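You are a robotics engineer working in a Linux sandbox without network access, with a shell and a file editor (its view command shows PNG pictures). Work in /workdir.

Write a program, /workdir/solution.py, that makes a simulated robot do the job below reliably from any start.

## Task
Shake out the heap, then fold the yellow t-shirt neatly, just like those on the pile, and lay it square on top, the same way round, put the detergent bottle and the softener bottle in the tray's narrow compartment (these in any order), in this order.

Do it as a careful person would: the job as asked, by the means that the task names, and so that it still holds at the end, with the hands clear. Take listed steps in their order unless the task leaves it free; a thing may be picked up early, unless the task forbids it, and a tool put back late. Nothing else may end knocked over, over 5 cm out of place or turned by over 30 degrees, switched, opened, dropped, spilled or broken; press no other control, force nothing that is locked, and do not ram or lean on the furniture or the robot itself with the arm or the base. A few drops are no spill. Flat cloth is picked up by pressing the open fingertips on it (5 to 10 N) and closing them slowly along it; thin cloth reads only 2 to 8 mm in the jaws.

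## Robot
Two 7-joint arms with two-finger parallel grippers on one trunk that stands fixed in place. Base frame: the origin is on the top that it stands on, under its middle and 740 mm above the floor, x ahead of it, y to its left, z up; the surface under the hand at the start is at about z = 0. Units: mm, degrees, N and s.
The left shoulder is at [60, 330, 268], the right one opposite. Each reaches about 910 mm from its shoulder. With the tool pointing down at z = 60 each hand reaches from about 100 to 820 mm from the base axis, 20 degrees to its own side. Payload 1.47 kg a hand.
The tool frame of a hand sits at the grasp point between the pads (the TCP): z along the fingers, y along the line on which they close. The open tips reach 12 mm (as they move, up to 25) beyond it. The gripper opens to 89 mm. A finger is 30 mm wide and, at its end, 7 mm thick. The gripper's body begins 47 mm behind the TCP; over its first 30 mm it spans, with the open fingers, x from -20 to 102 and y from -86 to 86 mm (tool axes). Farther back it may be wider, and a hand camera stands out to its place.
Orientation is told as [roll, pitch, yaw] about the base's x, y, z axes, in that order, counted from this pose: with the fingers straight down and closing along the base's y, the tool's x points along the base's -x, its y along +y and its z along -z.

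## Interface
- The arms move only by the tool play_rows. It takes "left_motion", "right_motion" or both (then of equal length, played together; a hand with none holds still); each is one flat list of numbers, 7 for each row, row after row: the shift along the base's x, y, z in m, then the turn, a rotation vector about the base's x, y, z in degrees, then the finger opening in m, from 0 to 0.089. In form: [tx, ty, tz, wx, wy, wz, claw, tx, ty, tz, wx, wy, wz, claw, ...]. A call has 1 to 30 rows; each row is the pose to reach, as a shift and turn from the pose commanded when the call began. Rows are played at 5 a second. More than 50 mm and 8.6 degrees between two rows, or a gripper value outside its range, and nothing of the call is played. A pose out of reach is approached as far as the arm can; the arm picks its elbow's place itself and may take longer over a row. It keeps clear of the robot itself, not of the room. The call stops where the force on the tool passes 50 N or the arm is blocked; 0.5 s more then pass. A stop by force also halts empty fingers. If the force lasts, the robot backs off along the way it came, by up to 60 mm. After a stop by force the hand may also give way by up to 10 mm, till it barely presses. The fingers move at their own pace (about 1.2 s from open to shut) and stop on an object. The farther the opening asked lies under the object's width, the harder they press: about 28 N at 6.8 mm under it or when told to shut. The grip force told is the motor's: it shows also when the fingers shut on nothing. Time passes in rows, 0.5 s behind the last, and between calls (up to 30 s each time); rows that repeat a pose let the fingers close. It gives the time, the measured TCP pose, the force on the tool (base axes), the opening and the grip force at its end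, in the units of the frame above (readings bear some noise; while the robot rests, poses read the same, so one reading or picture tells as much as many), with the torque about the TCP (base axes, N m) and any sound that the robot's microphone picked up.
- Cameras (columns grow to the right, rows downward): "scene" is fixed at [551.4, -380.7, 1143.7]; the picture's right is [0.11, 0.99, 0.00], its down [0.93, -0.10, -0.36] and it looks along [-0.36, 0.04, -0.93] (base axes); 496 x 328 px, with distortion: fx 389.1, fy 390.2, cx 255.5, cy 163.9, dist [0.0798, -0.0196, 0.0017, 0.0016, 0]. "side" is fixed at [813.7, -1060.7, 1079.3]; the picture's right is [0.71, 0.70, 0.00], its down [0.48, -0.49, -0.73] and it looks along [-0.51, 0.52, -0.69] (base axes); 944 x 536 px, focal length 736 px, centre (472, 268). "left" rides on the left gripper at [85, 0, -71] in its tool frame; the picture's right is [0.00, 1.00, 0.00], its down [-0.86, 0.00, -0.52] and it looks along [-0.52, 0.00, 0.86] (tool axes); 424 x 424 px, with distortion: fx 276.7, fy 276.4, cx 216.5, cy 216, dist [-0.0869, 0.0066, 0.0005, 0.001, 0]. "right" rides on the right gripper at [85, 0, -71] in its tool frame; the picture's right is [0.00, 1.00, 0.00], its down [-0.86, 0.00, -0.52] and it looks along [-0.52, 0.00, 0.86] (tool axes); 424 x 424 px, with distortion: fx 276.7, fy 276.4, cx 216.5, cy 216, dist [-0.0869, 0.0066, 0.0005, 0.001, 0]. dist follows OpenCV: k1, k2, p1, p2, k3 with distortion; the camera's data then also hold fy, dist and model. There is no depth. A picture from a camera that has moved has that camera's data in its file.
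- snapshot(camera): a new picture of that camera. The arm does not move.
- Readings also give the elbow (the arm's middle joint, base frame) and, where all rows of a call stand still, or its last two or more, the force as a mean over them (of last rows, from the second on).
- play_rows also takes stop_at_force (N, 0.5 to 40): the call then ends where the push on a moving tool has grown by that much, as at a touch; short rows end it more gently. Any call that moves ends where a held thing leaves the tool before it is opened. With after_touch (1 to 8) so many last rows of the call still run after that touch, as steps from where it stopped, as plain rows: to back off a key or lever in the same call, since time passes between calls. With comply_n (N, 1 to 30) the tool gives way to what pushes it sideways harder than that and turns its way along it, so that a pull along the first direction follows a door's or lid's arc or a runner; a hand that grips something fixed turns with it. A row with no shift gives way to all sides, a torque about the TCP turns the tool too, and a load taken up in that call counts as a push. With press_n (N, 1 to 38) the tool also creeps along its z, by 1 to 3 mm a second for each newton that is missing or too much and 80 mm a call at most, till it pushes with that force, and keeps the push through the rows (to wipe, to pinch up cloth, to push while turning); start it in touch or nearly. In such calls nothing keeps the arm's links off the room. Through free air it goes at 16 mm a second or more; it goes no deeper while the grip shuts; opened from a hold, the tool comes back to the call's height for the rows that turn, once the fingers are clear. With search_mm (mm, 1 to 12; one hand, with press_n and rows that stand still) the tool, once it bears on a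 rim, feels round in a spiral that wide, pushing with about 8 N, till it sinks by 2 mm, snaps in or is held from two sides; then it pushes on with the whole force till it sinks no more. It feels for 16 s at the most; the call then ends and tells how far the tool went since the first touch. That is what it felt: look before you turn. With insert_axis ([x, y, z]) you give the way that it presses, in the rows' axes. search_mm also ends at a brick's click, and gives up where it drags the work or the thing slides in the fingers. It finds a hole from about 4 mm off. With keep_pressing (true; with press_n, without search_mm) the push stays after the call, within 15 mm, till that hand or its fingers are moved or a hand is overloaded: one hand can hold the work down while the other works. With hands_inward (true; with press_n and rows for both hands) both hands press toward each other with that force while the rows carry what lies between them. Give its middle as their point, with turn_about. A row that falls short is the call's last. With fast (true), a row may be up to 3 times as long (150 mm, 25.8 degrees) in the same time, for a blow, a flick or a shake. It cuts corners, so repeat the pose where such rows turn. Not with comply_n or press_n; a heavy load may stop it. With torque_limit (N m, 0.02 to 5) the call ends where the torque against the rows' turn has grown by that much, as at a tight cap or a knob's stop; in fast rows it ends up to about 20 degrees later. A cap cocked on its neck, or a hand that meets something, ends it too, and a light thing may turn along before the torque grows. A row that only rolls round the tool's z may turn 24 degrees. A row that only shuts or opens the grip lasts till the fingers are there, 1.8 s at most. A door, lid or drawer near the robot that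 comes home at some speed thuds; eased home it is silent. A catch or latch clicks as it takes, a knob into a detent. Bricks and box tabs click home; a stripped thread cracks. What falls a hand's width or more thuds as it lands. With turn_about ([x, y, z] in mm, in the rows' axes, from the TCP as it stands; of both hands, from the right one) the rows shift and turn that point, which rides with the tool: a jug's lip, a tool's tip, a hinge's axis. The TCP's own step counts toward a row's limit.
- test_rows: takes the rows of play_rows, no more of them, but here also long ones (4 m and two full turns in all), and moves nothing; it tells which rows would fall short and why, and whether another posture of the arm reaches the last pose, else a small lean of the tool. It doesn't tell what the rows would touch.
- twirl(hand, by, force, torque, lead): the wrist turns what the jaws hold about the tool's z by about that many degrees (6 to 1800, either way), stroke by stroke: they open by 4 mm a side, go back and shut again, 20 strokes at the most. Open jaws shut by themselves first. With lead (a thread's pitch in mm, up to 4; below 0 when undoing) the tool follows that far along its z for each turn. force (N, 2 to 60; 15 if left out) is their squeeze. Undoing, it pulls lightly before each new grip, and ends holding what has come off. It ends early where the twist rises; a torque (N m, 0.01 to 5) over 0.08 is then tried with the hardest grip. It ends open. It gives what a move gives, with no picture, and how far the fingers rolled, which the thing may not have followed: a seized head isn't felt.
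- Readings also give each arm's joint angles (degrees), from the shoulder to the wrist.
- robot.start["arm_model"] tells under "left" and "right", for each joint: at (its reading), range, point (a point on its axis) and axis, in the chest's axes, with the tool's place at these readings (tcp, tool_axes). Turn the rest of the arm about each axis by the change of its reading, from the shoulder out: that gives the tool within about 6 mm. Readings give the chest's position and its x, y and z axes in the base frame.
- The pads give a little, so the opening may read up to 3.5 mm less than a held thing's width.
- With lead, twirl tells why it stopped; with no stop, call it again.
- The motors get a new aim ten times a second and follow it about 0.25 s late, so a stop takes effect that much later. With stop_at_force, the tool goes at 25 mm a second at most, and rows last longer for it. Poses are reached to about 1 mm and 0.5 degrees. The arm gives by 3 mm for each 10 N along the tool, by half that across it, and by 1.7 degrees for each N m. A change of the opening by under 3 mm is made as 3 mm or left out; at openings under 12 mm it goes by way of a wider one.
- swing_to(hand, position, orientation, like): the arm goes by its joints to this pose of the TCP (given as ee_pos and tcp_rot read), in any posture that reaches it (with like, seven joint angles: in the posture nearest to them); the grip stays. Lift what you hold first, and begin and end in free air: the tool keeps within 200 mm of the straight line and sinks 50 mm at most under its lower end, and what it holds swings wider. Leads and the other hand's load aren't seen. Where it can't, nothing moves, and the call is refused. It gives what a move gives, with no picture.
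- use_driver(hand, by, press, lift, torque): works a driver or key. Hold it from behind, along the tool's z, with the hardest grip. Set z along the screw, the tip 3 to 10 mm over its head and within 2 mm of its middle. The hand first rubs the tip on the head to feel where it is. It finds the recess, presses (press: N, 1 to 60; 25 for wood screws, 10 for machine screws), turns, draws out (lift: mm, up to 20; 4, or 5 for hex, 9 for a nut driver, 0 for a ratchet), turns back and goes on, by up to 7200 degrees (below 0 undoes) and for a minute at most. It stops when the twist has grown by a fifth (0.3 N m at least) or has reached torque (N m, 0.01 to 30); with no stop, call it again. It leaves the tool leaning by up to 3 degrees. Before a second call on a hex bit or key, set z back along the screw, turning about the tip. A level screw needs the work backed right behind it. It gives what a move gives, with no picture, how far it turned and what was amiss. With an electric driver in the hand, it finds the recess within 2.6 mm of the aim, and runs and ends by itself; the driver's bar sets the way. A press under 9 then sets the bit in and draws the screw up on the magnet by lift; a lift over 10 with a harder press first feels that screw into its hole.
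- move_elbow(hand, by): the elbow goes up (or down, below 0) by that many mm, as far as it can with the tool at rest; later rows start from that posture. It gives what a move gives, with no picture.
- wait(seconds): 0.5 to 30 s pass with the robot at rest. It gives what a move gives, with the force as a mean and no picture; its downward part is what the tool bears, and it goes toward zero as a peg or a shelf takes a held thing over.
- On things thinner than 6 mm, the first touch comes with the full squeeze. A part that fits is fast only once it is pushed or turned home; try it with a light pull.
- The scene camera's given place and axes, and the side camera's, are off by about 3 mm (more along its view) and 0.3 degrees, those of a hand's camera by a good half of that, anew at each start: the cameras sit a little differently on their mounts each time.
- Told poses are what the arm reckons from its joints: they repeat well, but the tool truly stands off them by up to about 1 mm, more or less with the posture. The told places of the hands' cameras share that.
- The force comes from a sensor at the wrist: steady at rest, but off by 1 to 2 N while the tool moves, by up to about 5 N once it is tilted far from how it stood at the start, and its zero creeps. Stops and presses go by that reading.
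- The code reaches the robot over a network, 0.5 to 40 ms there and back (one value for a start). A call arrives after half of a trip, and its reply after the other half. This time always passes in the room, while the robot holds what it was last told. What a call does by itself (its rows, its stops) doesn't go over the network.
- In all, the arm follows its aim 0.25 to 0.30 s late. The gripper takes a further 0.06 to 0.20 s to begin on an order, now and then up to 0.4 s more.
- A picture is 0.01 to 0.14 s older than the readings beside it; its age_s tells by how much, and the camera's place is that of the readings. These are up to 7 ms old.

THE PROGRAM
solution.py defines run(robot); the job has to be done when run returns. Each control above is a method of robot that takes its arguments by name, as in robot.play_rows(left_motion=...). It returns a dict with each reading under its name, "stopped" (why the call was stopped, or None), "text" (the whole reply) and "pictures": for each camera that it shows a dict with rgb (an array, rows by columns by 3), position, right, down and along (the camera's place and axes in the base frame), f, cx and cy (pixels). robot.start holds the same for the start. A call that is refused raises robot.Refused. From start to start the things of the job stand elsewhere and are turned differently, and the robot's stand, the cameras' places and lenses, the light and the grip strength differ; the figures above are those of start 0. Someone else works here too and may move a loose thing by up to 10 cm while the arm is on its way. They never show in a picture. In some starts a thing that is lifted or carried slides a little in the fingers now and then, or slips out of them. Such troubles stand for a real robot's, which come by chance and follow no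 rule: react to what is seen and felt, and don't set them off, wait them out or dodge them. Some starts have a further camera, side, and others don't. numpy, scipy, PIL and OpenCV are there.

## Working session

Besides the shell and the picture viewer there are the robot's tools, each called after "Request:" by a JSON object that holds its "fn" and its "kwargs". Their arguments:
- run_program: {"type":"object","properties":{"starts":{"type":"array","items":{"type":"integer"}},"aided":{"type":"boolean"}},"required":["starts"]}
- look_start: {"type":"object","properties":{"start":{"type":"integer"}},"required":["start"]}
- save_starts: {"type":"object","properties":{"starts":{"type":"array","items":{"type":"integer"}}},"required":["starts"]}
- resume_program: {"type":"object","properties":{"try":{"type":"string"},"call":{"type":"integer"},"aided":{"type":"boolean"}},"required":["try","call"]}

Start 0 reads:
time: 0.0
left_ee_pos: [507.9, -22.8, 275.9]
left_tcp_rot: [0.1, 0.0, -0.1]
left_ft_force: [0.0, 0.0, 0.0]
left_moment: [0.0, 0.0, 0.0]
left_grip_width: 89.0
left_finger_force: 0.0
left_joint angles: [29.2, 18.9, 11.2, 85.1, -3.7, 76.4, -139.4]
left_elbow: [180.9, 251.1, 528.0]
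right_ee_pos: [67.8, -730.8, 363.0]
right_tcp_rot: [0.0, 0.0, 0.0]
right_ft_force: [0.0, 0.0, 0.0]
right_moment: [0.0, 0.0, 0.0]
right_grip_width: 89.0
right_finger_force: 0.0
right_joint angles: [-87.5, -14.7, -1.1, 110.0, -0.3, 84.7, 91.4]
right_elbow: [58.1, -307.0, 565.2]
chest position: [0.0, 0.2, 267.9]
chest axes: [[1.0, -0.0002, 0.0], [0.0002, 1.0, 0.0], [0.0, 0.0, 1.0]]
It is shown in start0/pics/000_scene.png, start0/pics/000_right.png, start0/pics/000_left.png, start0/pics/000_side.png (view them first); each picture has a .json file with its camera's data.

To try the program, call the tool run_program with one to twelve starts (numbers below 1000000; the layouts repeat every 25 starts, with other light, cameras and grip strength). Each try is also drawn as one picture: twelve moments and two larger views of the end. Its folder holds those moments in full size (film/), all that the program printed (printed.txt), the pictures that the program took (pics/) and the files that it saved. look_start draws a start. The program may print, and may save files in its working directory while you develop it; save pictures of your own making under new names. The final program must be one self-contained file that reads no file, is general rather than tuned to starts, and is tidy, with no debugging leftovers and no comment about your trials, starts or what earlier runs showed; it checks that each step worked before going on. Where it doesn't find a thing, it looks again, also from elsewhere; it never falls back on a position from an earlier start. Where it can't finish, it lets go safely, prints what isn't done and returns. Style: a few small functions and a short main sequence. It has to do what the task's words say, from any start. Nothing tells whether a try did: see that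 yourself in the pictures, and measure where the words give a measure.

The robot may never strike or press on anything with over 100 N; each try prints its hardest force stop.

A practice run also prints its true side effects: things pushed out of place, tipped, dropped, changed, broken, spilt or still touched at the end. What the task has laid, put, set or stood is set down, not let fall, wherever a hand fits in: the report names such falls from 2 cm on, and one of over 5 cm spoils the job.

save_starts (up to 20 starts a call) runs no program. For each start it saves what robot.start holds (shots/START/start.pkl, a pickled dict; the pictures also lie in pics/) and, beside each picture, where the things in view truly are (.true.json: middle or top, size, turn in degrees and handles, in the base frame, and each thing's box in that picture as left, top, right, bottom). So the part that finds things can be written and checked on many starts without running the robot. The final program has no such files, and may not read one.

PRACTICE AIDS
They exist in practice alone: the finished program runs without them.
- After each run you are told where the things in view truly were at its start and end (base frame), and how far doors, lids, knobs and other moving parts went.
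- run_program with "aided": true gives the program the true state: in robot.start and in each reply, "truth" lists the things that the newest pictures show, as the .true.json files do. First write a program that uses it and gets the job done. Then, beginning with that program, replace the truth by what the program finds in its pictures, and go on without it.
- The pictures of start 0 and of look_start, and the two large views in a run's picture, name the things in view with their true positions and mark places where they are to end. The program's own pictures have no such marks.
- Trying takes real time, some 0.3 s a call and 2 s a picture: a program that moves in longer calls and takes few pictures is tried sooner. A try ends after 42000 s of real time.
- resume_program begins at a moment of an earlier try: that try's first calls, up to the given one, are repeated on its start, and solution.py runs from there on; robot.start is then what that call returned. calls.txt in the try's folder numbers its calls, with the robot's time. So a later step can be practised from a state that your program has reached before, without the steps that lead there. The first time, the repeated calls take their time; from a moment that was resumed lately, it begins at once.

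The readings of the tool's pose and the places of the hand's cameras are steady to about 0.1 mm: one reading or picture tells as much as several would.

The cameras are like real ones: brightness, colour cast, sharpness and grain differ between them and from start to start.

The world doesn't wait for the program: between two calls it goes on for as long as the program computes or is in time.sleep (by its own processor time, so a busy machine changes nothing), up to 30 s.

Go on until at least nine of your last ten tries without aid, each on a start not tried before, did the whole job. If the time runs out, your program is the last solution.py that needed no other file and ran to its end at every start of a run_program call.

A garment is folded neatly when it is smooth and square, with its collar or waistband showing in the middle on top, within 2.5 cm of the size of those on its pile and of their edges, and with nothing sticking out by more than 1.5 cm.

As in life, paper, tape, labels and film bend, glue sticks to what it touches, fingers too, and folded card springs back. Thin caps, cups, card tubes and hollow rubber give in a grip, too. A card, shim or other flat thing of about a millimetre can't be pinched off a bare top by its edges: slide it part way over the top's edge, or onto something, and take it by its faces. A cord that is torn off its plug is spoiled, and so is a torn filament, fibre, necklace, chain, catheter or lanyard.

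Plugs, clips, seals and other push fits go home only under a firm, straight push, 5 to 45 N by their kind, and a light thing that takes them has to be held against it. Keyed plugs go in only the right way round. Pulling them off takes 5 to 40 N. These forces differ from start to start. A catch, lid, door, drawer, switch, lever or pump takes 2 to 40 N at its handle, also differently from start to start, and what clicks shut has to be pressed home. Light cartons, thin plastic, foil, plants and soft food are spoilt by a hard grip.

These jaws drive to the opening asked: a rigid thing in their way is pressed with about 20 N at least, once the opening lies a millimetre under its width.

```bash
cd /workdir; ls -laR . | head -100; nproc; free -g; python3 -V; python3 -c "import cv2, scipy, numpy; print(cv2.__version__, scipy.__version__, numpy.__version__)"
```

```text
.:
total 16
drwxr-xr-x  4 agent agent 4096 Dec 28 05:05 .
drwxr-xr-x 22 root  root  4096 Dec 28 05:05 ..
drwxr-xr-x  2 agent agent 4096 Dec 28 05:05 pics
drwxr-xr-x  3 agent agent 4096 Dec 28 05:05 start0

./pics:
total 8
drwxr-xr-x 2 agent agent 4096 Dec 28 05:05 .
drwxr-xr-x 4 agent agent 4096 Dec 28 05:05 ..

./start0:
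total 12
drwxr-xr-x 3 agent agent 4096 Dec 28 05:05 .
drwxr-xr-x 4 agent agent 4096 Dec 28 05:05 ..
drwxr-xr-x 2 agent agent 4096 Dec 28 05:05 pics

./start0/pics:
total 1492
drwxr-xr-x 2 agent agent   4096 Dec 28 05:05 .
drwxr-xr-x 3 agent agent   4096 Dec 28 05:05 ..
-rw-r--r-- 1 agent agent    267 Jan  1  1970 000_left.json
-rw-r--r-- 1 agent agent 243434 Jan  1  1970 000_left.png
-rw-r--r-- 1 agent agent    270 Jan  1  1970 000_right.json
-rw-r--r-- 1 agent agent 214503 Jan  1  1970 000_right.png
-rw-r--r-- 1 agent agent    274 Jan  1  1970 000_scene.json
-rw-r--r-- 1 agent agent 254352 Jan  1  1970 000_scene.png
-rw-r--r-- 1 agent agent    197 Jan  1  1970 000_side.json
-rw-r--r-- 1 agent agent 780593 Jan  1  1970 000_side.png
2
               total        used        free      shared  buff/cache   available
Mem:               3           0           3           0           0           3
Swap:              0           0           0
Python 3.13.15
4.12.0 1.16.1 2.3.5
```

View /workdir/start0/pics/000_scene.png

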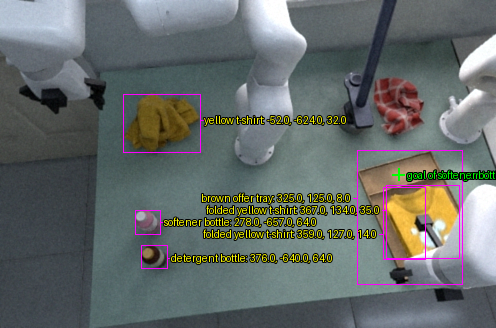

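View /workdir/start0/pics/000_side.png

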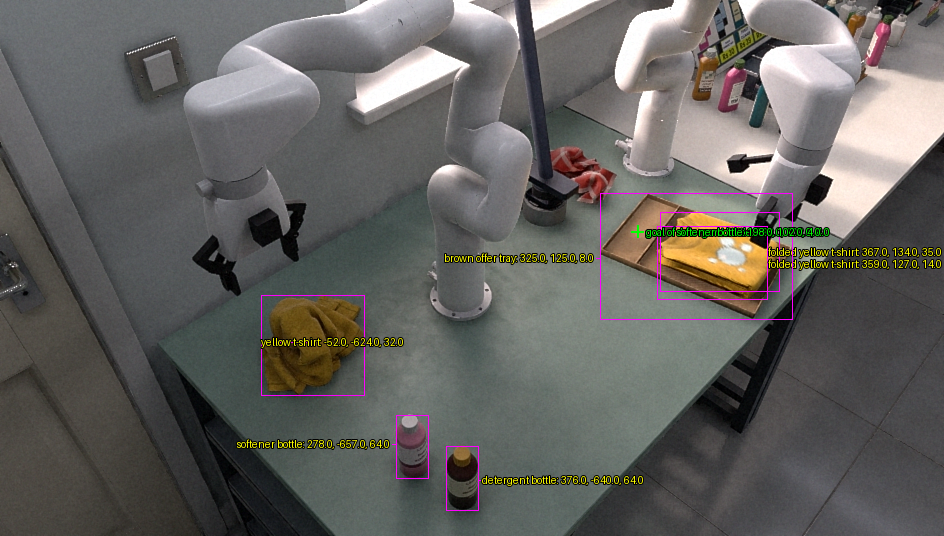

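View /workdir/start0/pics/000_left.png

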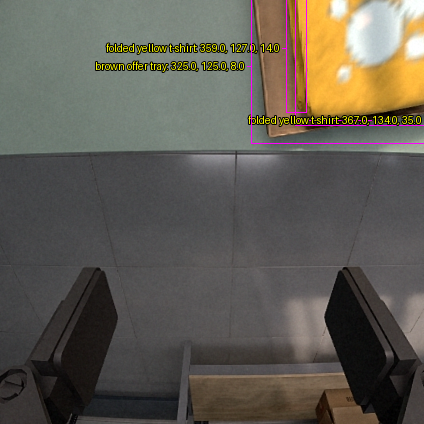

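View /workdir/start0/pics/000_right.png

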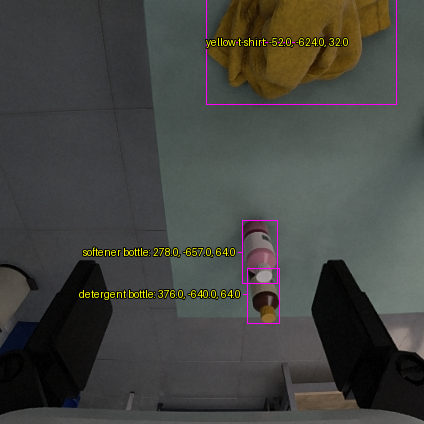

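Request:
{"fn": "save_starts", "kwargs": {"starts": [0,1,2,3,4,5,6,7,8,9,10,11,12]}}

```text
shots/0: start.pkl, pics/000_scene.true.json, pics/000_right.true.json, pics/000_left.true.json, pics/000_side.true.json
shots/1: start.pkl, pics/000_scene.true.json, pics/000_right.true.json, pics/000_left.true.json, pics/000_side.true.json
shots/2: start.pkl, pics/000_scene.true.json, pics/000_right.true.json, pics/000_left.true.json, pics/000_side.true.json
shots/3: start.pkl, pics/000_scene.true.json, pics/000_right.true.json, pics/000_left.true.json, pics/000_side.true.json
shots/4: start.pkl, pics/000_scene.true.json, pics/000_right.true.json, pics/000_left.true.json, pics/000_side.true.json
shots/5: start.pkl, pics/000_scene.true.json, pics/000_right.true.json, pics/000_left.true.json, pics/000_side.true.json
shots/6: start.pkl, pics/000_scene.true.json, pics/000_right.true.json, pics/000_left.true.json, pics/000_side.true.json
shots/7: start.pkl, pics/000_scene.true.json, pics/000_right.true.json, pics/000_left.true.json, pics/000_side.true.json
shots/8: start.pkl, pics/000_scene.true.json, pics/000_right.true.json, pics/000_left.true.json, pics/000_side.true.json
shots/9: start.pkl, pics/000_scene.true.json, pics/000_right.true.json, pics/000_left.true.json, pics/000_side.true.json
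shots/10: start.pkl, pics/000_scene.true.json, pics/000_right.true.json, pics/000_left.true.json, pics/000_side.true.json
shots/11: start.pkl, pics/000_scene.true.json, pics/000_right.true.json, pics/000_left.true.json, pics/000_side.true.json
shots/12: start.pkl, pics/000_scene.true.json, pics/000_right.true.json, pics/000_left.true.json, pics/000_side.true.json
```

```bash
cd /workdir; for f in start0/pics/*.json; do echo $f; cat $f; echo; done; ls -R shots | head -40; pip list 2>/dev/null; which gcc g++ cc clang
```

```text
start0/pics/000_left.json
{"position": [423.0, -23.8, 347.1], "right": [0.0015, 1.0, 0.0016], "down": [0.8565, -0.0021, 0.516], "along": [0.516, 0.0006, -0.8565], "f": 276.7, "cx": 216.5, "cy": 216.0, "fy": 276.4, "dist": [-0.0869, 0.0066, 0.0005, 0.001, 0], "model": "radial", "age_s": 0.021}
start0/pics/000_right.json
{"position": [-16.8, -731.3, 434.1], "right": [0.0004, 1.0, 0.0004], "down": [0.8564, -0.0005, 0.5164], "along": [0.5164, 0.0001, -0.8564], "f": 276.7, "cx": 216.5, "cy": 216.0, "fy": 276.4, "dist": [-0.0869, 0.0066, 0.0005, 0.001, 0], "model": "radial", "age_s": 0.036}
start0/pics/000_scene.json
{"position": [551.4, -380.7, 1143.7], "right": [0.1088, 0.9941, 0.0], "down": [0.9283, -0.1016, -0.3577], "along": [-0.3556, 0.0389, -0.9338], "f": 389.1, "cx": 255.5, "cy": 163.9, "fy": 390.2, "dist": [0.0798, -0.0196, 0.0017, 0.0016, 0], "model": "radial", "age_s": 0.041}
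start0/pics/000_side.json
{"position": [813.7, -1060.7, 1079.3], "right": [0.7139, 0.7002, 0.0], "down": [0.4809, -0.4904, -0.7268], "along": [-0.5089, 0.5189, -0.6869], "f": 736.3, "cx": 472.0, "cy": 268.0, "age_s": 0.039}
shots:
0
1
10
11
12
2
3
4
5
6
7
8
9

shots/0:
pics
start.pkl

shots/0/pics:
000_left.json
000_left.png
000_left.true.json
000_right.json
000_right.png
000_right.true.json
000_scene.json
000_scene.png
000_scene.true.json
000_side.json
000_side.png
000_side.true.json

shots/1:
pics
start.pkl

shots/1/pics:
000_left.json
000_left.pngwhich: no gcc in (/usr/local/sbin:/usr/local/bin:/usr/sbin:/usr/bin:/sbin:/bin)
which: no g++ in (/usr/local/sbin:/usr/local/bin:/usr/sbin:/usr/bin:/sbin:/bin)
which: no cc in (/usr/local/sbin:/usr/local/bin:/usr/sbin:/usr/bin:/sbin:/bin)
which: no clang in (/usr/local/sbin:/usr/local/bin:/usr/sbin:/usr/bin:/sbin:/bin)
```

Request:
{"fn": "save_starts", "kwargs": {"starts": [13,14,15,16,17,18,19,20,21,22,23,24]}}

```text
shots/13: start.pkl, pics/000_scene.true.json, pics/000_right.true.json, pics/000_left.true.json, pics/000_side.true.json
shots/14: start.pkl, pics/000_scene.true.json, pics/000_right.true.json, pics/000_left.true.json, pics/000_side.true.json
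shots/15: start.pkl, pics/000_scene.true.json, pics/000_right.true.json, pics/000_left.true.json, pics/000_side.true.json
shots/16: start.pkl, pics/000_scene.true.json, pics/000_right.true.json, pics/000_left.true.json, pics/000_side.true.json
shots/17: start.pkl, pics/000_scene.true.json, pics/000_right.true.json, pics/000_left.true.json, pics/000_side.true.json
shots/18: start.pkl, pics/000_scene.true.json, pics/000_right.true.json, pics/000_left.true.json, pics/000_side.true.json
shots/19: start.pkl, pics/000_scene.true.json, pics/000_right.true.json, pics/000_left.true.json, pics/000_side.true.json
shots/20: start.pkl, pics/000_scene.true.json, pics/000_right.true.json, pics/000_left.true.json, pics/000_side.true.json
shots/21: start.pkl, pics/000_scene.true.json, pics/000_right.true.json, pics/000_left.true.json, pics/000_side.true.json
shots/22: start.pkl, pics/000_scene.true.json, pics/000_right.true.json, pics/000_left.true.json, pics/000_side.true.json
shots/23: start.pkl, pics/000_scene.true.json, pics/000_right.true.json, pics/000_left.true.json, pics/000_side.true.json
shots/24: start.pkl, pics/000_scene.true.json, pics/000_right.true.json, pics/000_left.true.json, pics/000_side.true.json
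```

```bash
cd /workdir; cat shots/0/pics/000_scene.true.json; echo; python3 -c "
import pickle
d=pickle.load(open('shots/0/start.pkl','rb'))
for k,v in d.items():
    if k=='pictures':
        for c,p in v.items(): print(c,{a:(b if a!='rgb' else b.shape) for a,b in p.items()})
    else: print(k,v)
"; python3 -c "
import pkgutil
print(sorted(m.name for m in pkgutil.iter_modules() if 'site-packages' in str(m.module_finder)))"
```

```text
{"time_s": 0.0, "things": [{"name": "yellow t-shirt", "centre": [-52.0, -624.0, 32.0], "corners": [[26.0, -706.0, 4.0], [-56.0, -496.0, 8.0], [-130.0, -548.0, 2.0], [-19.0, -741.0, 3.0]], "top_z": 111.0, "own_corners": [[24.0, -647.0, 1.0], [-47.0, -629.0, 1.0], [-65.0, -514.0, 1.0], [-27.0, -715.0, 1.0]], "lies_open": 0.21, "neck": [-123.0, -573.0, 5.0], "box": [123, 94, 200, 152]}, {"name": "detergent bottle", "centre": [376.0, -640.0, 64.0], "size": [48.0, 48.0, 127.0], "yaw": 95.0, "tilt": 0, "foot_top_z": [0.0, 127.0], "box": [141, 245, 167, 268]}, {"name": "tray's narrow compartment", "top": [198.0, 102.0, 4.0], "size": [230.0, 74.0], "yaw": 100.0}, {"name": "softener bottle", "centre": [278.0, -657.0, 64.0], "size": [48.0, 48.0, 127.0], "yaw": 106.0, "tilt": 0, "foot_top_z": [0.0, 127.0], "box": [135, 210, 160, 234]}, {"name": "folded yellow t-shirt", "centre": [367.0, 134.0, 35.0], "size": [189.0, 229.0, 21.0], "yaw": 101.0, "tilt": 0, "foot_top_z": [25.0, 46.0], "box": [386, 185, 459, 258]}, {"name": "folded yellow t-shirt", "centre": [359.0, 127.0, 14.0], "size": [189.0, 229.0, 21.0], "yaw": 100.0, "tilt": 0, "foot_top_z": [2.0, 26.0], "box": [383, 187, 425, 259]}, {"name": "brown offer tray", "centre": [325.0, 125.0, 8.0], "size": [240.0, 340.0, 16.0], "yaw": 100.0, "tilt": 0, "foot_top_z": [0.0, 16.0], "box": [357, 150, 462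, 284]}]}
stopped None
text time: 0.0
left_ee_pos: [507.9, -22.8, 275.9]
left_tcp_rot: [0.1, 0.0, -0.1]
left_ft_force: [0.0, 0.0, 0.0]
left_moment: [0.0, 0.0, 0.0]
left_grip_width: 89.0
left_finger_force: 0.0
left_joint angles: [29.2, 18.9, 11.2, 85.1, -3.7, 76.4, -139.4]
left_elbow: [180.9, 251.1, 528.0]
right_ee_pos: [67.8, -730.8, 363.0]
right_tcp_rot: [0.0, 0.0, 0.0]
right_ft_force: [0.0, 0.0, 0.0]
right_moment: [0.0, 0.0, 0.0]
right_grip_width: 89.0
right_finger_force: 0.0
right_joint angles: [-87.5, -14.7, -1.1, 110.0, -0.3, 84.7, 91.4]
right_elbow: [58.1, -307.0, 565.2]
chest position: [0.0, 0.2, 267.9]
chest axes: [[1.0, -0.0002, 0.0], [0.0002, 1.0, 0.0], [0.0, 0.0, 1.0]]
time 0.0
left_ee_pos [507.9, -22.8, 275.9]
left_tcp_rot [0.1, 0.0, -0.1]
left_ft_force [0.0, 0.0, 0.0]
left_moment [0.0, 0.0, 0.0]
left_grip_width 89.0
left_finger_force 0.0
left_joint angles [29.2, 18.9, 11.2, 85.1, -3.7, 76.4, -139.4]
left_elbow [180.9, 251.1, 528.0]
right_ee_pos [67.8, -730.8, 363.0]
right_tcp_rot [0.0, 0.0, 0.0]
right_ft_force [0.0, 0.0, 0.0]
right_moment [0.0, 0.0, 0.0]
right_grip_width 89.0
right_finger_force 0.0
right_joint angles [-87.5, -14.7, -1.1, 110.0, -0.3, 84.7, 91.4]
right_elbow [58.1, -307.0, 565.2]
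chest position [0.0, 0.2, 267.9]
chest axes [[1.0, -0.0002, 0.0], [0.0002, 1.0, 0.0], [0.0, 0.0, 1.0]]
scene {'position': array([ 551.4, -380.7, 1143.7]), 'right': array([0.1088, 0.9941, 0.    ]), 'down': array([ 0.9283, -0.1016, -0.3577]), 'along': array([-0.3556,  0.0389, -0.9338]), 'f': 389.1, 'cx': 255.5, 'cy': 163.9, 'fy': 390.2, 'dist': array([ 0.0798, -0.0196,  0.0017,  0.0016,  0.    ]), 'model': 'radial', 'age_s': 0.041, 'rgb': (328, 496, 3)}
right {'position': array([ -16.8, -731.3,  434.1]), 'right': array([4.e-04, 1.e+00, 4.e-04]), 'down': array([ 8.564e-01, -5.000e-04,  5.164e-01]), 'along': array([ 5.164e-01,  1.000e-04, -8.564e-01]), 'f': 276.7, 'cx': 216.5, 'cy': 216.0, 'fy': 276.4, 'dist': array([-0.0869,  0.0066,  0.0005,  0.001 ,  0.    ]), 'model': 'radial', 'age_s': 0.036, 'rgb': (424, 424, 3)}
left {'position': array([423. , -23.8, 347.1]), 'right': array([0.0015, 1.    , 0.0016]), 'down': array([ 0.8565, -0.0021,  0.516 ]), 'along': array([ 5.160e-01,  6.000e-04, -8.565e-01]), 'f': 276.7, 'cx': 216.5, 'cy': 216.0, 'fy': 276.4, 'dist': array([-0.0869,  0.0066,  0.0005,  0.001 ,  0.    ]), 'model': 'radial', 'age_s': 0.021, 'rgb': (424, 424, 3)}
side {'position': array([  813.7, -1060.7,  1079.3]), 'right': array([0.7139, 0.7002, 0.    ]), 'down': array([ 0.4809, -0.4904, -0.7268]), 'along': array([-0.5089,  0.5189, -0.6869]), 'f': 736.3, 'cx': 472.0, 'cy': 268.0, 'age_s': 0.039, 'rgb': (536, 944, 3)}
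arm_model {'left': {'at': [29.19, 18.92, 11.16, 85.09, -3.75, 76.42, -139.44], 'range': [[-175.0, 175.0], [-116.0, 118.0], [-175.0, 175.0], [-3.0, 181.0], [-175.0, 175.0], [-95.0, 178.0], [-175.0, 175.0]], 'point': [[60.0, 330.0, 0.0], [60.0, 330.0, 0.0], [143.0, 283.7, 277.2], [180.5, 251.0, 260.5], [450.2, 26.2, 254.8], [450.2, 26.2, 254.8], [507.9, -23.2, 157.7]], 'axis': [[0.0, 0.0, -1.0], [0.4877, 0.873, 0.0], [-0.2831, 0.1582, -0.9459], [0.6383, 0.7673, -0.0628], [-0.7375, 0.6328, 0.236], [0.6513, 0.7588, 0.0008], [0.0004, -0.0014, 1.0]], 'slides': [False, False, False, False, False, False, False], 'tcp': [507.8, -22.9, 7.9], 'tool_axes': [[-1.0, 0.0015, 0.0004], [0.0015, 1.0, 0.0014], [-0.0004, 0.0014, -1.0]]}, 'right': {'at': [-87.53, -14.68, -1.11, 110.03, -0.3, 84.66, 91.45], 'range': [[-175.0, 175.0], [-116.0, 118.0], [-175.0, 175.0], [-3.0, 181.0], [-175.0, 175.0], [-95.0, 178.0], [-175.0, 175.0]], 'point': [[60.0, -330.0, 0.0], [60.0, -330.0, 0.0], [56.8, -255.8, 283.5], [58.0, -306.6, 296.8], [66.3, -654.7, 342.0], [66.3, -654.7, 342.0], [68.1, -730.7, 245.0]], 'axis': [[0.0, 0.0, 1.0], [0.9991, 0.0431, 0.0], [-0.0109, 0.2532, 0.9674], [0.9997, 0.0245, 0.0049], [0.0248, -0.9953, -0.0932], [0.9997, 0.025, -0.0004], [-0.0004, 0.0002, -1.0]], 'slides': [False, False, False, False, False, False, False], 'tcp': [68.1, -730.6, 95.2], 'tool_axes': [[-1.0, 0.0003, 0.0004], [0.0003, 1.0, 0.0002], [-0.0004, 0.0002, -1.0]]}}
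['OpenGL', 'PIL', 'absl', 'etils', 'fsspec', 'glfw', 'importlib_resources', 'mujoco', 'numpy', 'scipy', 'typing_extensions', 'zipp']
```

```bash
cd /workdir; mkdir -p dev; cat > dev/ov.py <<'E'
import pickle, json, numpy as np, cv2, glob
ims=[];sides=[]
for s in range(25):
    d=pickle.load(open(f'shots/{s}/start.pkl','rb'))
    p=d['pictures']
    th={}
    for f in glob.glob(f'shots/{s}/pics/*.true.json'):
        for t in json.load(open(f))['things']:
            th[(t['name'],str(t.get('centre',t.get('top'))))]=t
    print('==',s,list(p), p['scene']['position'],p['scene']['along'],p['scene']['f'],p['scene']['rgb'].shape,d['left_ee_pos'],d['right_ee_pos'],d['chest position'])
    for k,t in th.items():
        print('   ',t['name'],t.get('centre',t.get('top')),t.get('size'),t.get('yaw'),t.get('top_z'),t.get('lies_open'))
    im=p['scene']['rgb'].copy()
    im=cv2.resize(im,(496,328))
    cv2.putText(im,str(s),(5,25),0,0.9,(255,0,0),2)
    ims.append(im)
while len(ims)<27: ims.append(np.zeros_like(ims[0]))
for k in range(3):
    g=np.vstack([np.hstack(ims[k*9+r*3:k*9+r*3+3]) for r in range(3)])
    cv2.imwrite(f'dev/ov{k}.png',g[:,:,::-1])
E
python3 dev/ov.py
```

```text
== 0 ['scene', 'right', 'left', 'side'] [ 551.4 -380.7 1143.7] [-0.3556  0.0389 -0.9338] 389.1 (328, 496, 3) [507.9, -22.8, 275.9] [67.8, -730.8, 363.0] [0.0, 0.2, 267.9]
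    yellow t-shirt [-52.0, -624.0, 32.0] None None 111.0 0.21
    detergent bottle [376.0, -640.0, 64.0] [48.0, 48.0, 127.0] 95.0 None None
    tray's narrow compartment [198.0, 102.0, 4.0] [230.0, 74.0] 100.0 None None
    softener bottle [278.0, -657.0, 64.0] [48.0, 48.0, 127.0] 106.0 None None
    folded yellow t-shirt [367.0, 134.0, 35.0] [189.0, 229.0, 21.0] 101.0 None None
    folded yellow t-shirt [359.0, 127.0, 14.0] [189.0, 229.0, 21.0] 100.0 None None
    brown offer tray [325.0, 125.0, 8.0] [240.0, 340.0, 16.0] 100.0 None None
== 1 ['scene', 'right', 'left', 'side'] [ 326.8 -333.8 1207.5] [-0.0383  0.0647 -0.9972] 250.4 (328, 496, 3) [385.5, -67.3, 298.2] [68.4, -730.3, 324.1] [0.2, -0.2, 268.2]
    yellow t-shirt [-12.0, -678.0, 32.0] None None 111.0 0.2
    detergent bottle [380.0, -658.0, 64.0] [48.0, 48.0, 127.0] 109.0 None None
    tray's narrow compartment [204.0, 181.0, 4.0] [230.0, 74.0] 84.0 None None
    softener bottle [265.0, -627.0, 64.0] [48.0, 48.0, 127.0] 61.0 None None
    folded yellow t-shirt [375.0, 166.0, 35.0] [189.0, 229.0, 21.0] 85.0 None None
    folded yellow t-shirt [369.0, 170.0, 14.0] [189.0, 229.0, 21.0] 84.0 None None
    brown offer tray [332.0, 169.0, 8.0] [240.0, 340.0, 16.0] 84.0 None None
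== 2 ['scene', 'right', 'left', 'side'] [ 326.1 -322.1 1214.8] [-0.1062  0.0867 -0.9906] 244.0 (328, 496, 3) [462.3, -21.7, 317.8] [68.1, -730.3, 318.1] [0.1, -0.0, 268.1]
    yellow t-shirt [-25.0, -558.0, 32.0] None None 111.0 0.21
    detergent bottle [439.0, -654.0, 64.0] [48.0, 48.0, 127.0] 101.0 None None
    tray's narrow compartment [215.0, 173.0, 4.0] [230.0, 74.0] 90.0 None None
    softener bottle [309.0, -655.0, 64.0] [48.0, 48.0, 127.0] 109.0 None None
    folded yellow t-shirt [387.0, 174.0, 35.0] [189.0, 229.0, 21.0] 90.0 None None
    folded yellow t-shirt [380.0, 173.0, 14.0] [189.0, 229.0, 21.0] 89.0 None None
    brown offer tray [344.0, 173.0, 8.0] [240.0, 340.0, 16.0] 90.0 None None
== 3 ['scene', 'right', 'left', 'side'] [ 337.7   17.7 1192.9] [ 0.0354 -0.2805 -0.9592] 224.2 (328, 496, 3) [387.3, -57.7, 310.4] [186.5, -710.3, 278.4] [-0.1, -0.1, 267.9]
    yellow t-shirt [37.0, -564.0, 32.0] None None 111.0 0.21
    detergent bottle [531.0, -630.0, 64.0] [48.0, 48.0, 127.0] 75.0 None None
    tray's narrow compartment [300.0, 149.0, 4.0] [230.0, 74.0] 95.0 None None
    softener bottle [439.0, -651.0, 64.0] [48.0, 48.0, 127.0] 98.0 None None
    folded yellow t-shirt [471.0, 166.0, 35.0] [189.0, 229.0, 21.0] 96.0 None None
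    brown offer tray [428.0, 161.0, 8.0] [240.0, 340.0, 16.0] 95.0 None None
    folded yellow t-shirt [463.0, 161.0, 14.0] [189.0, 229.0, 21.0] 95.0 None None
== 4 ['scene', 'right', 'left', 'side'] [ 213.3 -392.8 1214.2] [ 0.1479  0.1823 -0.9721] 216.6 (328, 496, 3) [460.9, -34.5, 242.4] [68.4, -730.5, 309.0] [-0.2, 0.1, 268.0]
    yellow t-shirt [72.0, -638.0, 32.0] None None 111.0 0.21
    detergent bottle [539.0, -629.0, 64.0] [48.0, 48.0, 127.0] 75.0 None None
    tray's narrow compartment [296.0, 155.0, 4.0] [230.0, 74.0] 92.0 None None
    softener bottle [355.0, -641.0, 64.0] [48.0, 48.0, 127.0] 111.0 None None
    folded yellow t-shirt [468.0, 162.0, 35.0] [189.0, 229.0, 21.0] 92.0 None None
    folded yellow t-shirt [459.0, 159.0, 14.0] [189.0, 229.0, 21.0] 91.0 None None
    brown offer tray [425.0, 159.0, 8.0] [240.0, 340.0, 16.0] 92.0 None None
    door lever [-222.0, -1011.0, 281.0] None None None None
== 5 ['scene', 'right', 'left', 'side'] [ 505.  -211.5 1186.7] [-0.3133 -0.096  -0.9448] 393.1 (328, 496, 3) [318.9, -29.1, 372.1] [186.0, -710.2, 304.3] [-0.2, -0.1, 268.1]
    yellow t-shirt [66.0, -649.0, 32.0] None None 111.0 0.2
    detergent bottle [513.0, -639.0, 64.0] [48.0, 48.0, 127.0] 114.0 None None
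    tray's narrow compartment [293.0, 143.0, 4.0] [230.0, 74.0] 90.0 None None
    softener bottle [374.0, -628.0, 64.0] [48.0, 48.0, 127.0] 98.0 None None
    folded yellow t-shirt [465.0, 146.0, 35.0] [189.0, 229.0, 21.0] 91.0 None None
    brown offer tray [422.0, 144.0, 8.0] [240.0, 340.0, 16.0] 90.0 None None
    folded yellow t-shirt [458.0, 145.0, 14.0] [189.0, 229.0, 21.0] 90.0 None None
== 6 ['scene', 'right', 'left', 'side'] [ 163.1 -421.6 1572.9] [ 0.0433  0.0722 -0.9965] 353.5 (328, 496, 3) [462.1, -28.4, 299.9] [68.3, -730.4, 318.8] [-0.1, 0.1, 267.9]
    yellow t-shirt [44.0, -648.0, 32.0] None None 111.0 0.21
    detergent bottle [423.0, -660.0, 64.0] [48.0, 48.0, 127.0] 79.0 None None
    tray's narrow compartment [198.0, 204.0, 4.0] [230.0, 74.0] 78.0 None None
    softener bottle [287.0, -651.0, 64.0] [48.0, 48.0, 127.0] 97.0 None None
    folded yellow t-shirt [366.0, 168.0, 35.0] [189.0, 229.0, 21.0] 78.0 None None
    folded yellow t-shirt [360.0, 174.0, 14.0] [189.0, 229.0, 21.0] 77.0 None None
    brown offer tray [324.0, 176.0, 8.0] [240.0, 340.0, 16.0] 78.0 None None
== 7 ['scene', 'right', 'left', 'side'] [ 424.2 -419.  1194.2] [-0.1659  0.0119 -0.9861] 290.9 (328, 496, 3) [456.1, -78.8, 280.5] [68.6, -730.0, 282.0] [-0.2, 0.1, 268.1]
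    yellow t-shirt [91.0, -563.0, 32.0] None None 111.0 0.21
    detergent bottle [557.0, -633.0, 64.0] [48.0, 48.0, 127.0] 75.0 None None
    tray's narrow compartment [303.0, 153.0, 4.0] [230.0, 74.0] 84.0 None None
    softener bottle [368.0, -634.0, 64.0] [48.0, 48.0, 127.0] 87.0 None None
    folded yellow t-shirt [474.0, 137.0, 35.0] [189.0, 229.0, 21.0] 84.0 None None
    folded yellow t-shirt [468.0, 141.0, 14.0] [189.0, 229.0, 21.0] 83.0 None None
    brown offer tray [431.0, 140.0, 8.0] [240.0, 340.0, 16.0] 84.0 None None
    door lever [-222.0, -1011.0, 281.0] None None None None
== 8 ['scene', 'right', 'left', 'side'] [ 536.3 -244.4 1159.2] [-0.2436  0.0112 -0.9698] 304.7 (328, 496, 3) [317.4, -39.9, 371.7] [186.3, -710.1, 334.2] [-0.2, -0.1, 268.0]
    yellow t-shirt [52.0, -559.0, 32.0] None None 111.0 0.21
    detergent bottle [506.0, -631.0, 64.0] [48.0, 48.0, 127.0] 84.0 None None
    tray's narrow compartment [310.0, 144.0, 4.0] [230.0, 74.0] 86.0 None None
    softener bottle [387.0, -647.0, 64.0] [48.0, 48.0, 127.0] 79.0 None None
    folded yellow t-shirt [482.0, 133.0, 35.0] [189.0, 229.0, 21.0] 86.0 None None
    brown offer tray [438.0, 135.0, 8.0] [240.0, 340.0, 16.0] 86.0 None None
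    folded yellow t-shirt [475.0, 136.0, 14.0] [189.0, 229.0, 21.0] 85.0 None None
== 9 ['scene', 'right', 'left', 'side'] [ 295.8 -367.2 1560.6] [-0.1248  0.0288 -0.9918] 433.3 (328, 496, 3) [318.6, -34.8, 371.7] [68.3, -730.0, 334.6] [-0.1, -0.1, 268.2]
    yellow t-shirt [-62.0, -656.0, 32.0] None None 111.0 0.21
    detergent bottle [394.0, -654.0, 64.0] [48.0, 48.0, 127.0] 69.0 None None
    tray's narrow compartment [211.0, 164.0, 4.0] [230.0, 74.0] 87.0 None None
    softener bottle [287.0, -659.0, 64.0] [48.0, 48.0, 127.0] 89.0 None None
    folded yellow t-shirt [382.0, 155.0, 35.0] [189.0, 229.0, 21.0] 87.0 None None
    folded yellow t-shirt [375.0, 157.0, 14.0] [189.0, 229.0, 21.0] 86.0 None None
    brown offer tray [339.0, 156.0, 8.0] [240.0, 340.0, 16.0] 87.0 None None
== 10 ['scene', 'right', 'left', 'side'] [ 365.9 -434.1 1175.2] [-0.2784  0.1153 -0.9535] 248.5 (328, 496, 3) [389.7, -37.8, 329.6] [68.4, -730.3, 266.1] [-0.0, 0.0, 268.0]
    yellow t-shirt [-60.0, -575.0, 32.0] None None 111.0 0.21
    detergent bottle [413.0, -630.0, 64.0] [48.0, 48.0, 127.0] 62.0 None None
    tray's narrow compartment [196.0, 191.0, 4.0] [230.0, 74.0] 83.0 None None
    softener bottle [294.0, -642.0, 64.0] [48.0, 48.0, 127.0] 102.0 None None
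    folded yellow t-shirt [367.0, 171.0, 35.0] [189.0, 229.0, 21.0] 83.0 None None
    folded yellow t-shirt [361.0, 176.0, 14.0] [189.0, 229.0, 21.0] 82.0 None None
    brown offer tray [324.0, 174.0, 8.0] [240.0, 340.0, 16.0] 83.0 None None
== 11 ['scene', 'right', 'left', 'side'] [ 617.3  -77.1 1507.4] [-0.3562 -0.0646 -0.9322] 433.3 (328, 496, 3) [317.1, -45.8, 372.7] [68.9, -730.3, 322.5] [-0.0, 0.1, 268.1]
    yellow t-shirt [-34.0, -647.0, 32.0] None None 111.0 0.2
    detergent bottle [431.0, -633.0, 64.0] [48.0, 48.0, 127.0] 59.0 None None
    tray's narrow compartment [197.0, 164.0, 4.0] [230.0, 74.0] 88.0 None None
    softener bottle [290.0, -635.0, 64.0] [48.0, 48.0, 127.0] 60.0 None None
    folded yellow t-shirt [369.0, 160.0, 35.0] [189.0, 229.0, 21.0] 89.0 None None
    folded yellow t-shirt [362.0, 161.0, 14.0] [189.0, 229.0, 21.0] 88.0 None None
    brown offer tray [326.0, 160.0, 8.0] [240.0, 340.0, 16.0] 88.0 None None
== 12 ['scene', 'right', 'left', 'side'] [ 435.1 -212.1 1225.7] [-0.16   -0.1401 -0.9771] 322.7 (328, 496, 3) [462.3, -22.9, 358.9] [186.5, -710.2, 304.4] [-0.1, -0.1, 268.0]
    yellow t-shirt [67.0, -582.0, 32.0] None None 111.0 0.21
    detergent bottle [547.0, -660.0, 64.0] [48.0, 48.0, 127.0] 115.0 None None
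    tray's narrow compartment [318.0, 131.0, 4.0] [230.0, 74.0] 89.0 None None
    softener bottle [439.0, -646.0, 64.0] [48.0, 48.0, 127.0] 105.0 None None
    folded yellow t-shirt [489.0, 130.0, 35.0] [189.0, 229.0, 21.0] 89.0 None None
    folded yellow t-shirt [483.0, 130.0, 14.0] [189.0, 229.0, 21.0] 88.0 None None
    brown offer tray [446.0, 129.0, 8.0] [240.0, 340.0, 16.0] 89.0 None None
== 13 ['scene', 'right', 'left', 'side'] [ 507.6 -141.9 1176.6] [-0.3128 -0.0507 -0.9485] 321.9 (328, 496, 3) [318.4, -33.1, 372.3] [186.2, -710.3, 298.5] [0.3, -0.0, 267.9]
    yellow t-shirt [64.0, -555.0, 32.0] None None 111.0 0.21
    detergent bottle [519.0, -629.0, 64.0] [48.0, 48.0, 127.0] 78.0 None None
    tray's narrow compartment [292.0, 148.0, 4.0] [230.0, 74.0] 90.0 None None
    softener bottle [437.0, -654.0, 64.0] [48.0, 48.0, 127.0] 102.0 None None
    folded yellow t-shirt [463.0, 150.0, 35.0] [189.0, 229.0, 21.0] 91.0 None None
    brown offer tray [420.0, 148.0, 8.0] [240.0, 340.0, 16.0] 90.0 None None
    folded yellow t-shirt [456.0, 149.0, 14.0] [189.0, 229.0, 21.0] 90.0 None None
== 14 ['scene', 'right', 'left', 'side'] [ 641.5  -29.9 1162.8] [-0.4179 -0.14   -0.8976] 315.8 (328, 496, 3) [388.8, -47.4, 301.0] [374.1, -504.2, 350.8] [-0.0, -0.2, 268.1]
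    yellow t-shirt [50.0, -668.0, 32.0] None None 111.0 0.21
    detergent bottle [513.0, -625.0, 64.0] [48.0, 48.0, 127.0] 119.0 None None
    tray's narrow compartment [292.0, 181.0, 4.0] [230.0, 74.0] 81.0 None None
    softener bottle [374.0, -627.0, 64.0] [48.0, 48.0, 127.0] 81.0 None None
    folded yellow t-shirt [462.0, 156.0, 35.0] [189.0, 229.0, 21.0] 81.0 None None
    folded yellow t-shirt [455.0, 162.0, 14.0] [189.0, 229.0, 21.0] 80.0 None None
    brown offer tray [419.0, 161.0, 8.0] [240.0, 340.0, 16.0] 81.0 None None
== 15 ['scene', 'right', 'left', 'side'] [ -48.8 -480.8 1167.5] [ 0.283   0.1433 -0.9484] 356.5 (328, 496, 3) [389.1, -39.7, 320.7] [68.1, -730.7, 328.6] [0.1, -0.1, 267.9]
    yellow t-shirt [-14.0, -550.0, 32.0] None None 111.0 0.2
    detergent bottle [428.0, -649.0, 64.0] [48.0, 48.0, 127.0] 116.0 None None
    tray's narrow compartment [201.0, 198.0, 4.0] [230.0, 74.0] 83.0 None None
    softener bottle [313.0, -628.0, 64.0] [48.0, 48.0, 127.0] 65.0 None None
    folded yellow t-shirt [372.0, 178.0, 35.0] [189.0, 229.0, 21.0] 83.0 None None
    folded yellow t-shirt [366.0, 183.0, 14.0] [189.0, 229.0, 21.0] 82.0 None None
    brown offer tray [329.0, 182.0, 8.0] [240.0, 340.0, 16.0] 83.0 None None
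== 16 ['scene', 'right', 'left', 'side'] [ 402.8  -34.8 1211.3] [-0.2131 -0.1608 -0.9637] 332.1 (328, 496, 3) [317.9, -41.7, 368.7] [186.3, -709.7, 312.7] [0.0, -0.0, 267.9]
    yellow t-shirt [104.0, -542.0, 32.0] None None 111.0 0.2
    detergent bottle [473.0, -647.0, 64.0] [48.0, 48.0, 127.0] 81.0 None None
    tray's narrow compartment [300.0, 199.0, 4.0] [230.0, 74.0] 78.0 None None
    softener bottle [394.0, -626.0, 64.0] [48.0, 48.0, 127.0] 97.0 None None
    folded yellow t-shirt [468.0, 166.0, 35.0] [189.0, 229.0, 21.0] 79.0 None None
    folded yellow t-shirt [462.0, 172.0, 14.0] [189.0, 229.0, 21.0] 78.0 None None
    brown offer tray [425.0, 173.0, 8.0] [240.0, 340.0, 16.0] 78.0 None None
== 17 ['scene', 'right', 'left', 'side'] [ 293.  -173.8 1209.5] [ 0.0019 -0.062  -0.9981] 267.8 (328, 496, 3) [387.5, -55.6, 286.3] [68.6, -730.4, 287.0] [-0.1, 0.2, 268.0]
    yellow t-shirt [-13.0, -577.0, 32.0] None None 111.0 0.2
    detergent bottle [419.0, -639.0, 64.0] [48.0, 48.0, 127.0] 86.0 None None
    tray's narrow compartment [197.0, 158.0, 4.0] [230.0, 74.0] 80.0 None None
    softener bottle [310.0, -633.0, 64.0] [48.0, 48.0, 127.0] 92.0 None None
    folded yellow t-shirt [367.0, 130.0, 35.0] [189.0, 229.0, 21.0] 81.0 None None
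    folded yellow t-shirt [361.0, 137.0, 14.0] [189.0, 229.0, 21.0] 80.0 None None
    brown offer tray [324.0, 136.0, 8.0] [240.0, 340.0, 16.0] 80.0 None None
== 18 ['scene', 'right', 'left', 'side'] [ 276.1 -457.6 1558.9] [-0.123   0.1183 -0.9853] 329.4 (328, 496, 3) [455.8, -81.2, 298.2] [68.3, -730.2, 360.0] [-0.0, -0.1, 267.9]
    yellow t-shirt [-50.0, -646.0, 32.0] None None 111.0 0.21
    detergent bottle [415.0, -653.0, 64.0] [48.0, 48.0, 127.0] 84.0 None None
    tray's narrow compartment [211.0, 171.0, 4.0] [230.0, 74.0] 88.0 None None
    softener bottle [261.0, -629.0, 64.0] [48.0, 48.0, 127.0] 76.0 None None
    folded yellow t-shirt [383.0, 166.0, 35.0] [189.0, 229.0, 21.0] 88.0 None None
    folded yellow t-shirt [376.0, 167.0, 14.0] [189.0, 229.0, 21.0] 87.0 None None
    brown offer tray [340.0, 166.0, 8.0] [240.0, 340.0, 16.0] 88.0 None None
== 19 ['scene', 'right', 'left', 'side'] [ 608.5 -270.2 1176.2] [-0.2779  0.019  -0.9604] 284.4 (328, 496, 3) [316.8, -45.5, 372.5] [186.1, -710.0, 351.7] [-0.1, 0.0, 268.0]
    yellow t-shirt [48.0, -555.0, 32.0] None None 111.0 0.21
    detergent bottle [524.0, -643.0, 64.0] [48.0, 48.0, 127.0] 89.0 None None
    tray's narrow compartment [292.0, 212.0, 4.0] [230.0, 74.0] 78.0 None None
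    softener bottle [397.0, -650.0, 64.0] [48.0, 48.0, 127.0] 87.0 None None
    folded yellow t-shirt [460.0, 177.0, 35.0] [189.0, 229.0, 21.0] 78.0 None None
    folded yellow t-shirt [455.0, 183.0, 14.0] [189.0, 229.0, 21.0] 77.0 None None
    brown offer tray [418.0, 185.0, 8.0] [240.0, 340.0, 16.0] 78.0 None None
== 20 ['scene', 'right', 'left', 'side'] [ 596.8   10.  1150.3] [-0.3959 -0.2108 -0.8938] 320.7 (328, 496, 3) [390.6, -27.1, 354.1] [186.2, -710.6, 319.8] [-0.0, -0.0, 268.0]
    yellow t-shirt [121.0, -663.0, 32.0] None None 111.0 0.21
    detergent bottle [483.0, -664.0, 64.0] [48.0, 48.0, 127.0] 78.0 None None
    tray's narrow compartment [293.0, 148.0, 4.0] [230.0, 74.0] 101.0 None None
    softener bottle [369.0, -638.0, 64.0] [48.0, 48.0, 127.0] 101.0 None None
    folded yellow t-shirt [461.0, 183.0, 35.0] [189.0, 229.0, 21.0] 101.0 None None
    folded yellow t-shirt [453.0, 175.0, 14.0] [189.0, 229.0, 21.0] 100.0 None None
    brown offer tray [419.0, 173.0, 8.0] [240.0, 340.0, 16.0] 101.0 None None
== 21 ['scene', 'right', 'left', 'side'] [ 268.5 -175.4 1242.2] [-0.0778 -0.1202 -0.9897] 282.6 (328, 496, 3) [385.9, -63.3, 329.7] [68.2, -730.4, 369.4] [-0.1, -0.1, 268.0]
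    yellow t-shirt [1.0, -673.0, 32.0] None None 111.0 0.21
    detergent bottle [390.0, -649.0, 64.0] [48.0, 48.0, 127.0] 88.0 None None
    tray's narrow compartment [203.0, 187.0, 4.0] [230.0, 74.0] 84.0 None None
    softener bottle [320.0, -646.0, 64.0] [48.0, 48.0, 127.0] 97.0 None None
    folded yellow t-shirt [374.0, 171.0, 35.0] [189.0, 229.0, 21.0] 85.0 None None
    folded yellow t-shirt [368.0, 176.0, 14.0] [189.0, 229.0, 21.0] 84.0 None None
    brown offer tray [331.0, 174.0, 8.0] [240.0, 340.0, 16.0] 84.0 None None
== 22 ['scene', 'right', 'left', 'side'] [ 265.7 -115.8 1226.9] [-0.0998 -0.1308 -0.9864] 315.4 (328, 496, 3) [391.0, -25.8, 367.3] [68.3, -730.5, 341.5] [-0.1, -0.0, 268.1]
    yellow t-shirt [-52.0, -649.0, 32.0] None None 111.0 0.21
    detergent bottle [411.0, -640.0, 64.0] [48.0, 48.0, 127.0] 117.0 None None
    tray's narrow compartment [208.0, 163.0, 4.0] [230.0, 74.0] 87.0 None None
    softener bottle [291.0, -636.0, 64.0] [48.0, 48.0, 127.0] 87.0 None None
    folded yellow t-shirt [380.0, 155.0, 35.0] [189.0, 229.0, 21.0] 87.0 None None
    folded yellow t-shirt [373.0, 157.0, 14.0] [189.0, 229.0, 21.0] 86.0 None None
    brown offer tray [337.0, 156.0, 8.0] [240.0, 340.0, 16.0] 87.0 None None
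== 23 ['scene', 'right', 'left', 'side'] [ 416.9  -74.4 1219.4] [-0.232  -0.1838 -0.9552] 314.9 (328, 496, 3) [316.5, -48.2, 372.1] [68.8, -730.5, 363.4] [-0.2, 0.0, 268.0]
    yellow t-shirt [39.0, -615.0, 32.0] None None 111.0 0.2
    detergent bottle [529.0, -633.0, 64.0] [48.0, 48.0, 127.0] 86.0 None None
    tray's narrow compartment [309.0, 134.0, 4.0] [230.0, 74.0] 86.0 None None
    softener bottle [369.0, -632.0, 64.0] [48.0, 48.0, 127.0] 106.0 None None
    door lever [-222.0, -1011.0, 281.0] None None None None
    folded yellow t-shirt [481.0, 125.0, 35.0] [189.0, 229.0, 21.0] 87.0 None None
    brown offer tray [437.0, 126.0, 8.0] [240.0, 340.0, 16.0] 86.0 None None
    folded yellow t-shirt [474.0, 127.0, 14.0] [189.0, 229.0, 21.0] 86.0 None None
== 24 ['scene', 'right', 'left', 'side'] [ 380.2 -386.2 1545. ] [-0.0917  0.0295 -0.9954] 433.3 (328, 496, 3) [462.5, -7.0, 353.9] [390.8, -495.3, 300.3] [-0.2, 0.0, 268.0]
    yellow t-shirt [145.0, -657.0, 32.0] None None 111.0 0.2
    detergent bottle [480.0, -645.0, 64.0] [48.0, 48.0, 127.0] 96.0 None None
    tray's narrow compartment [313.0, 144.0, 4.0] [230.0, 74.0] 92.0 None None
    softener bottle [387.0, -657.0, 64.0] [48.0, 48.0, 127.0] 100.0 None None
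    folded yellow t-shirt [485.0, 150.0, 35.0] [189.0, 229.0, 21.0] 92.0 None None
    folded yellow t-shirt [476.0, 148.0, 14.0] [189.0, 229.0, 21.0] 91.0 None None
    brown offer tray [442.0, 147.0, 8.0] [240.0, 340.0, 16.0] 92.0 None None
```

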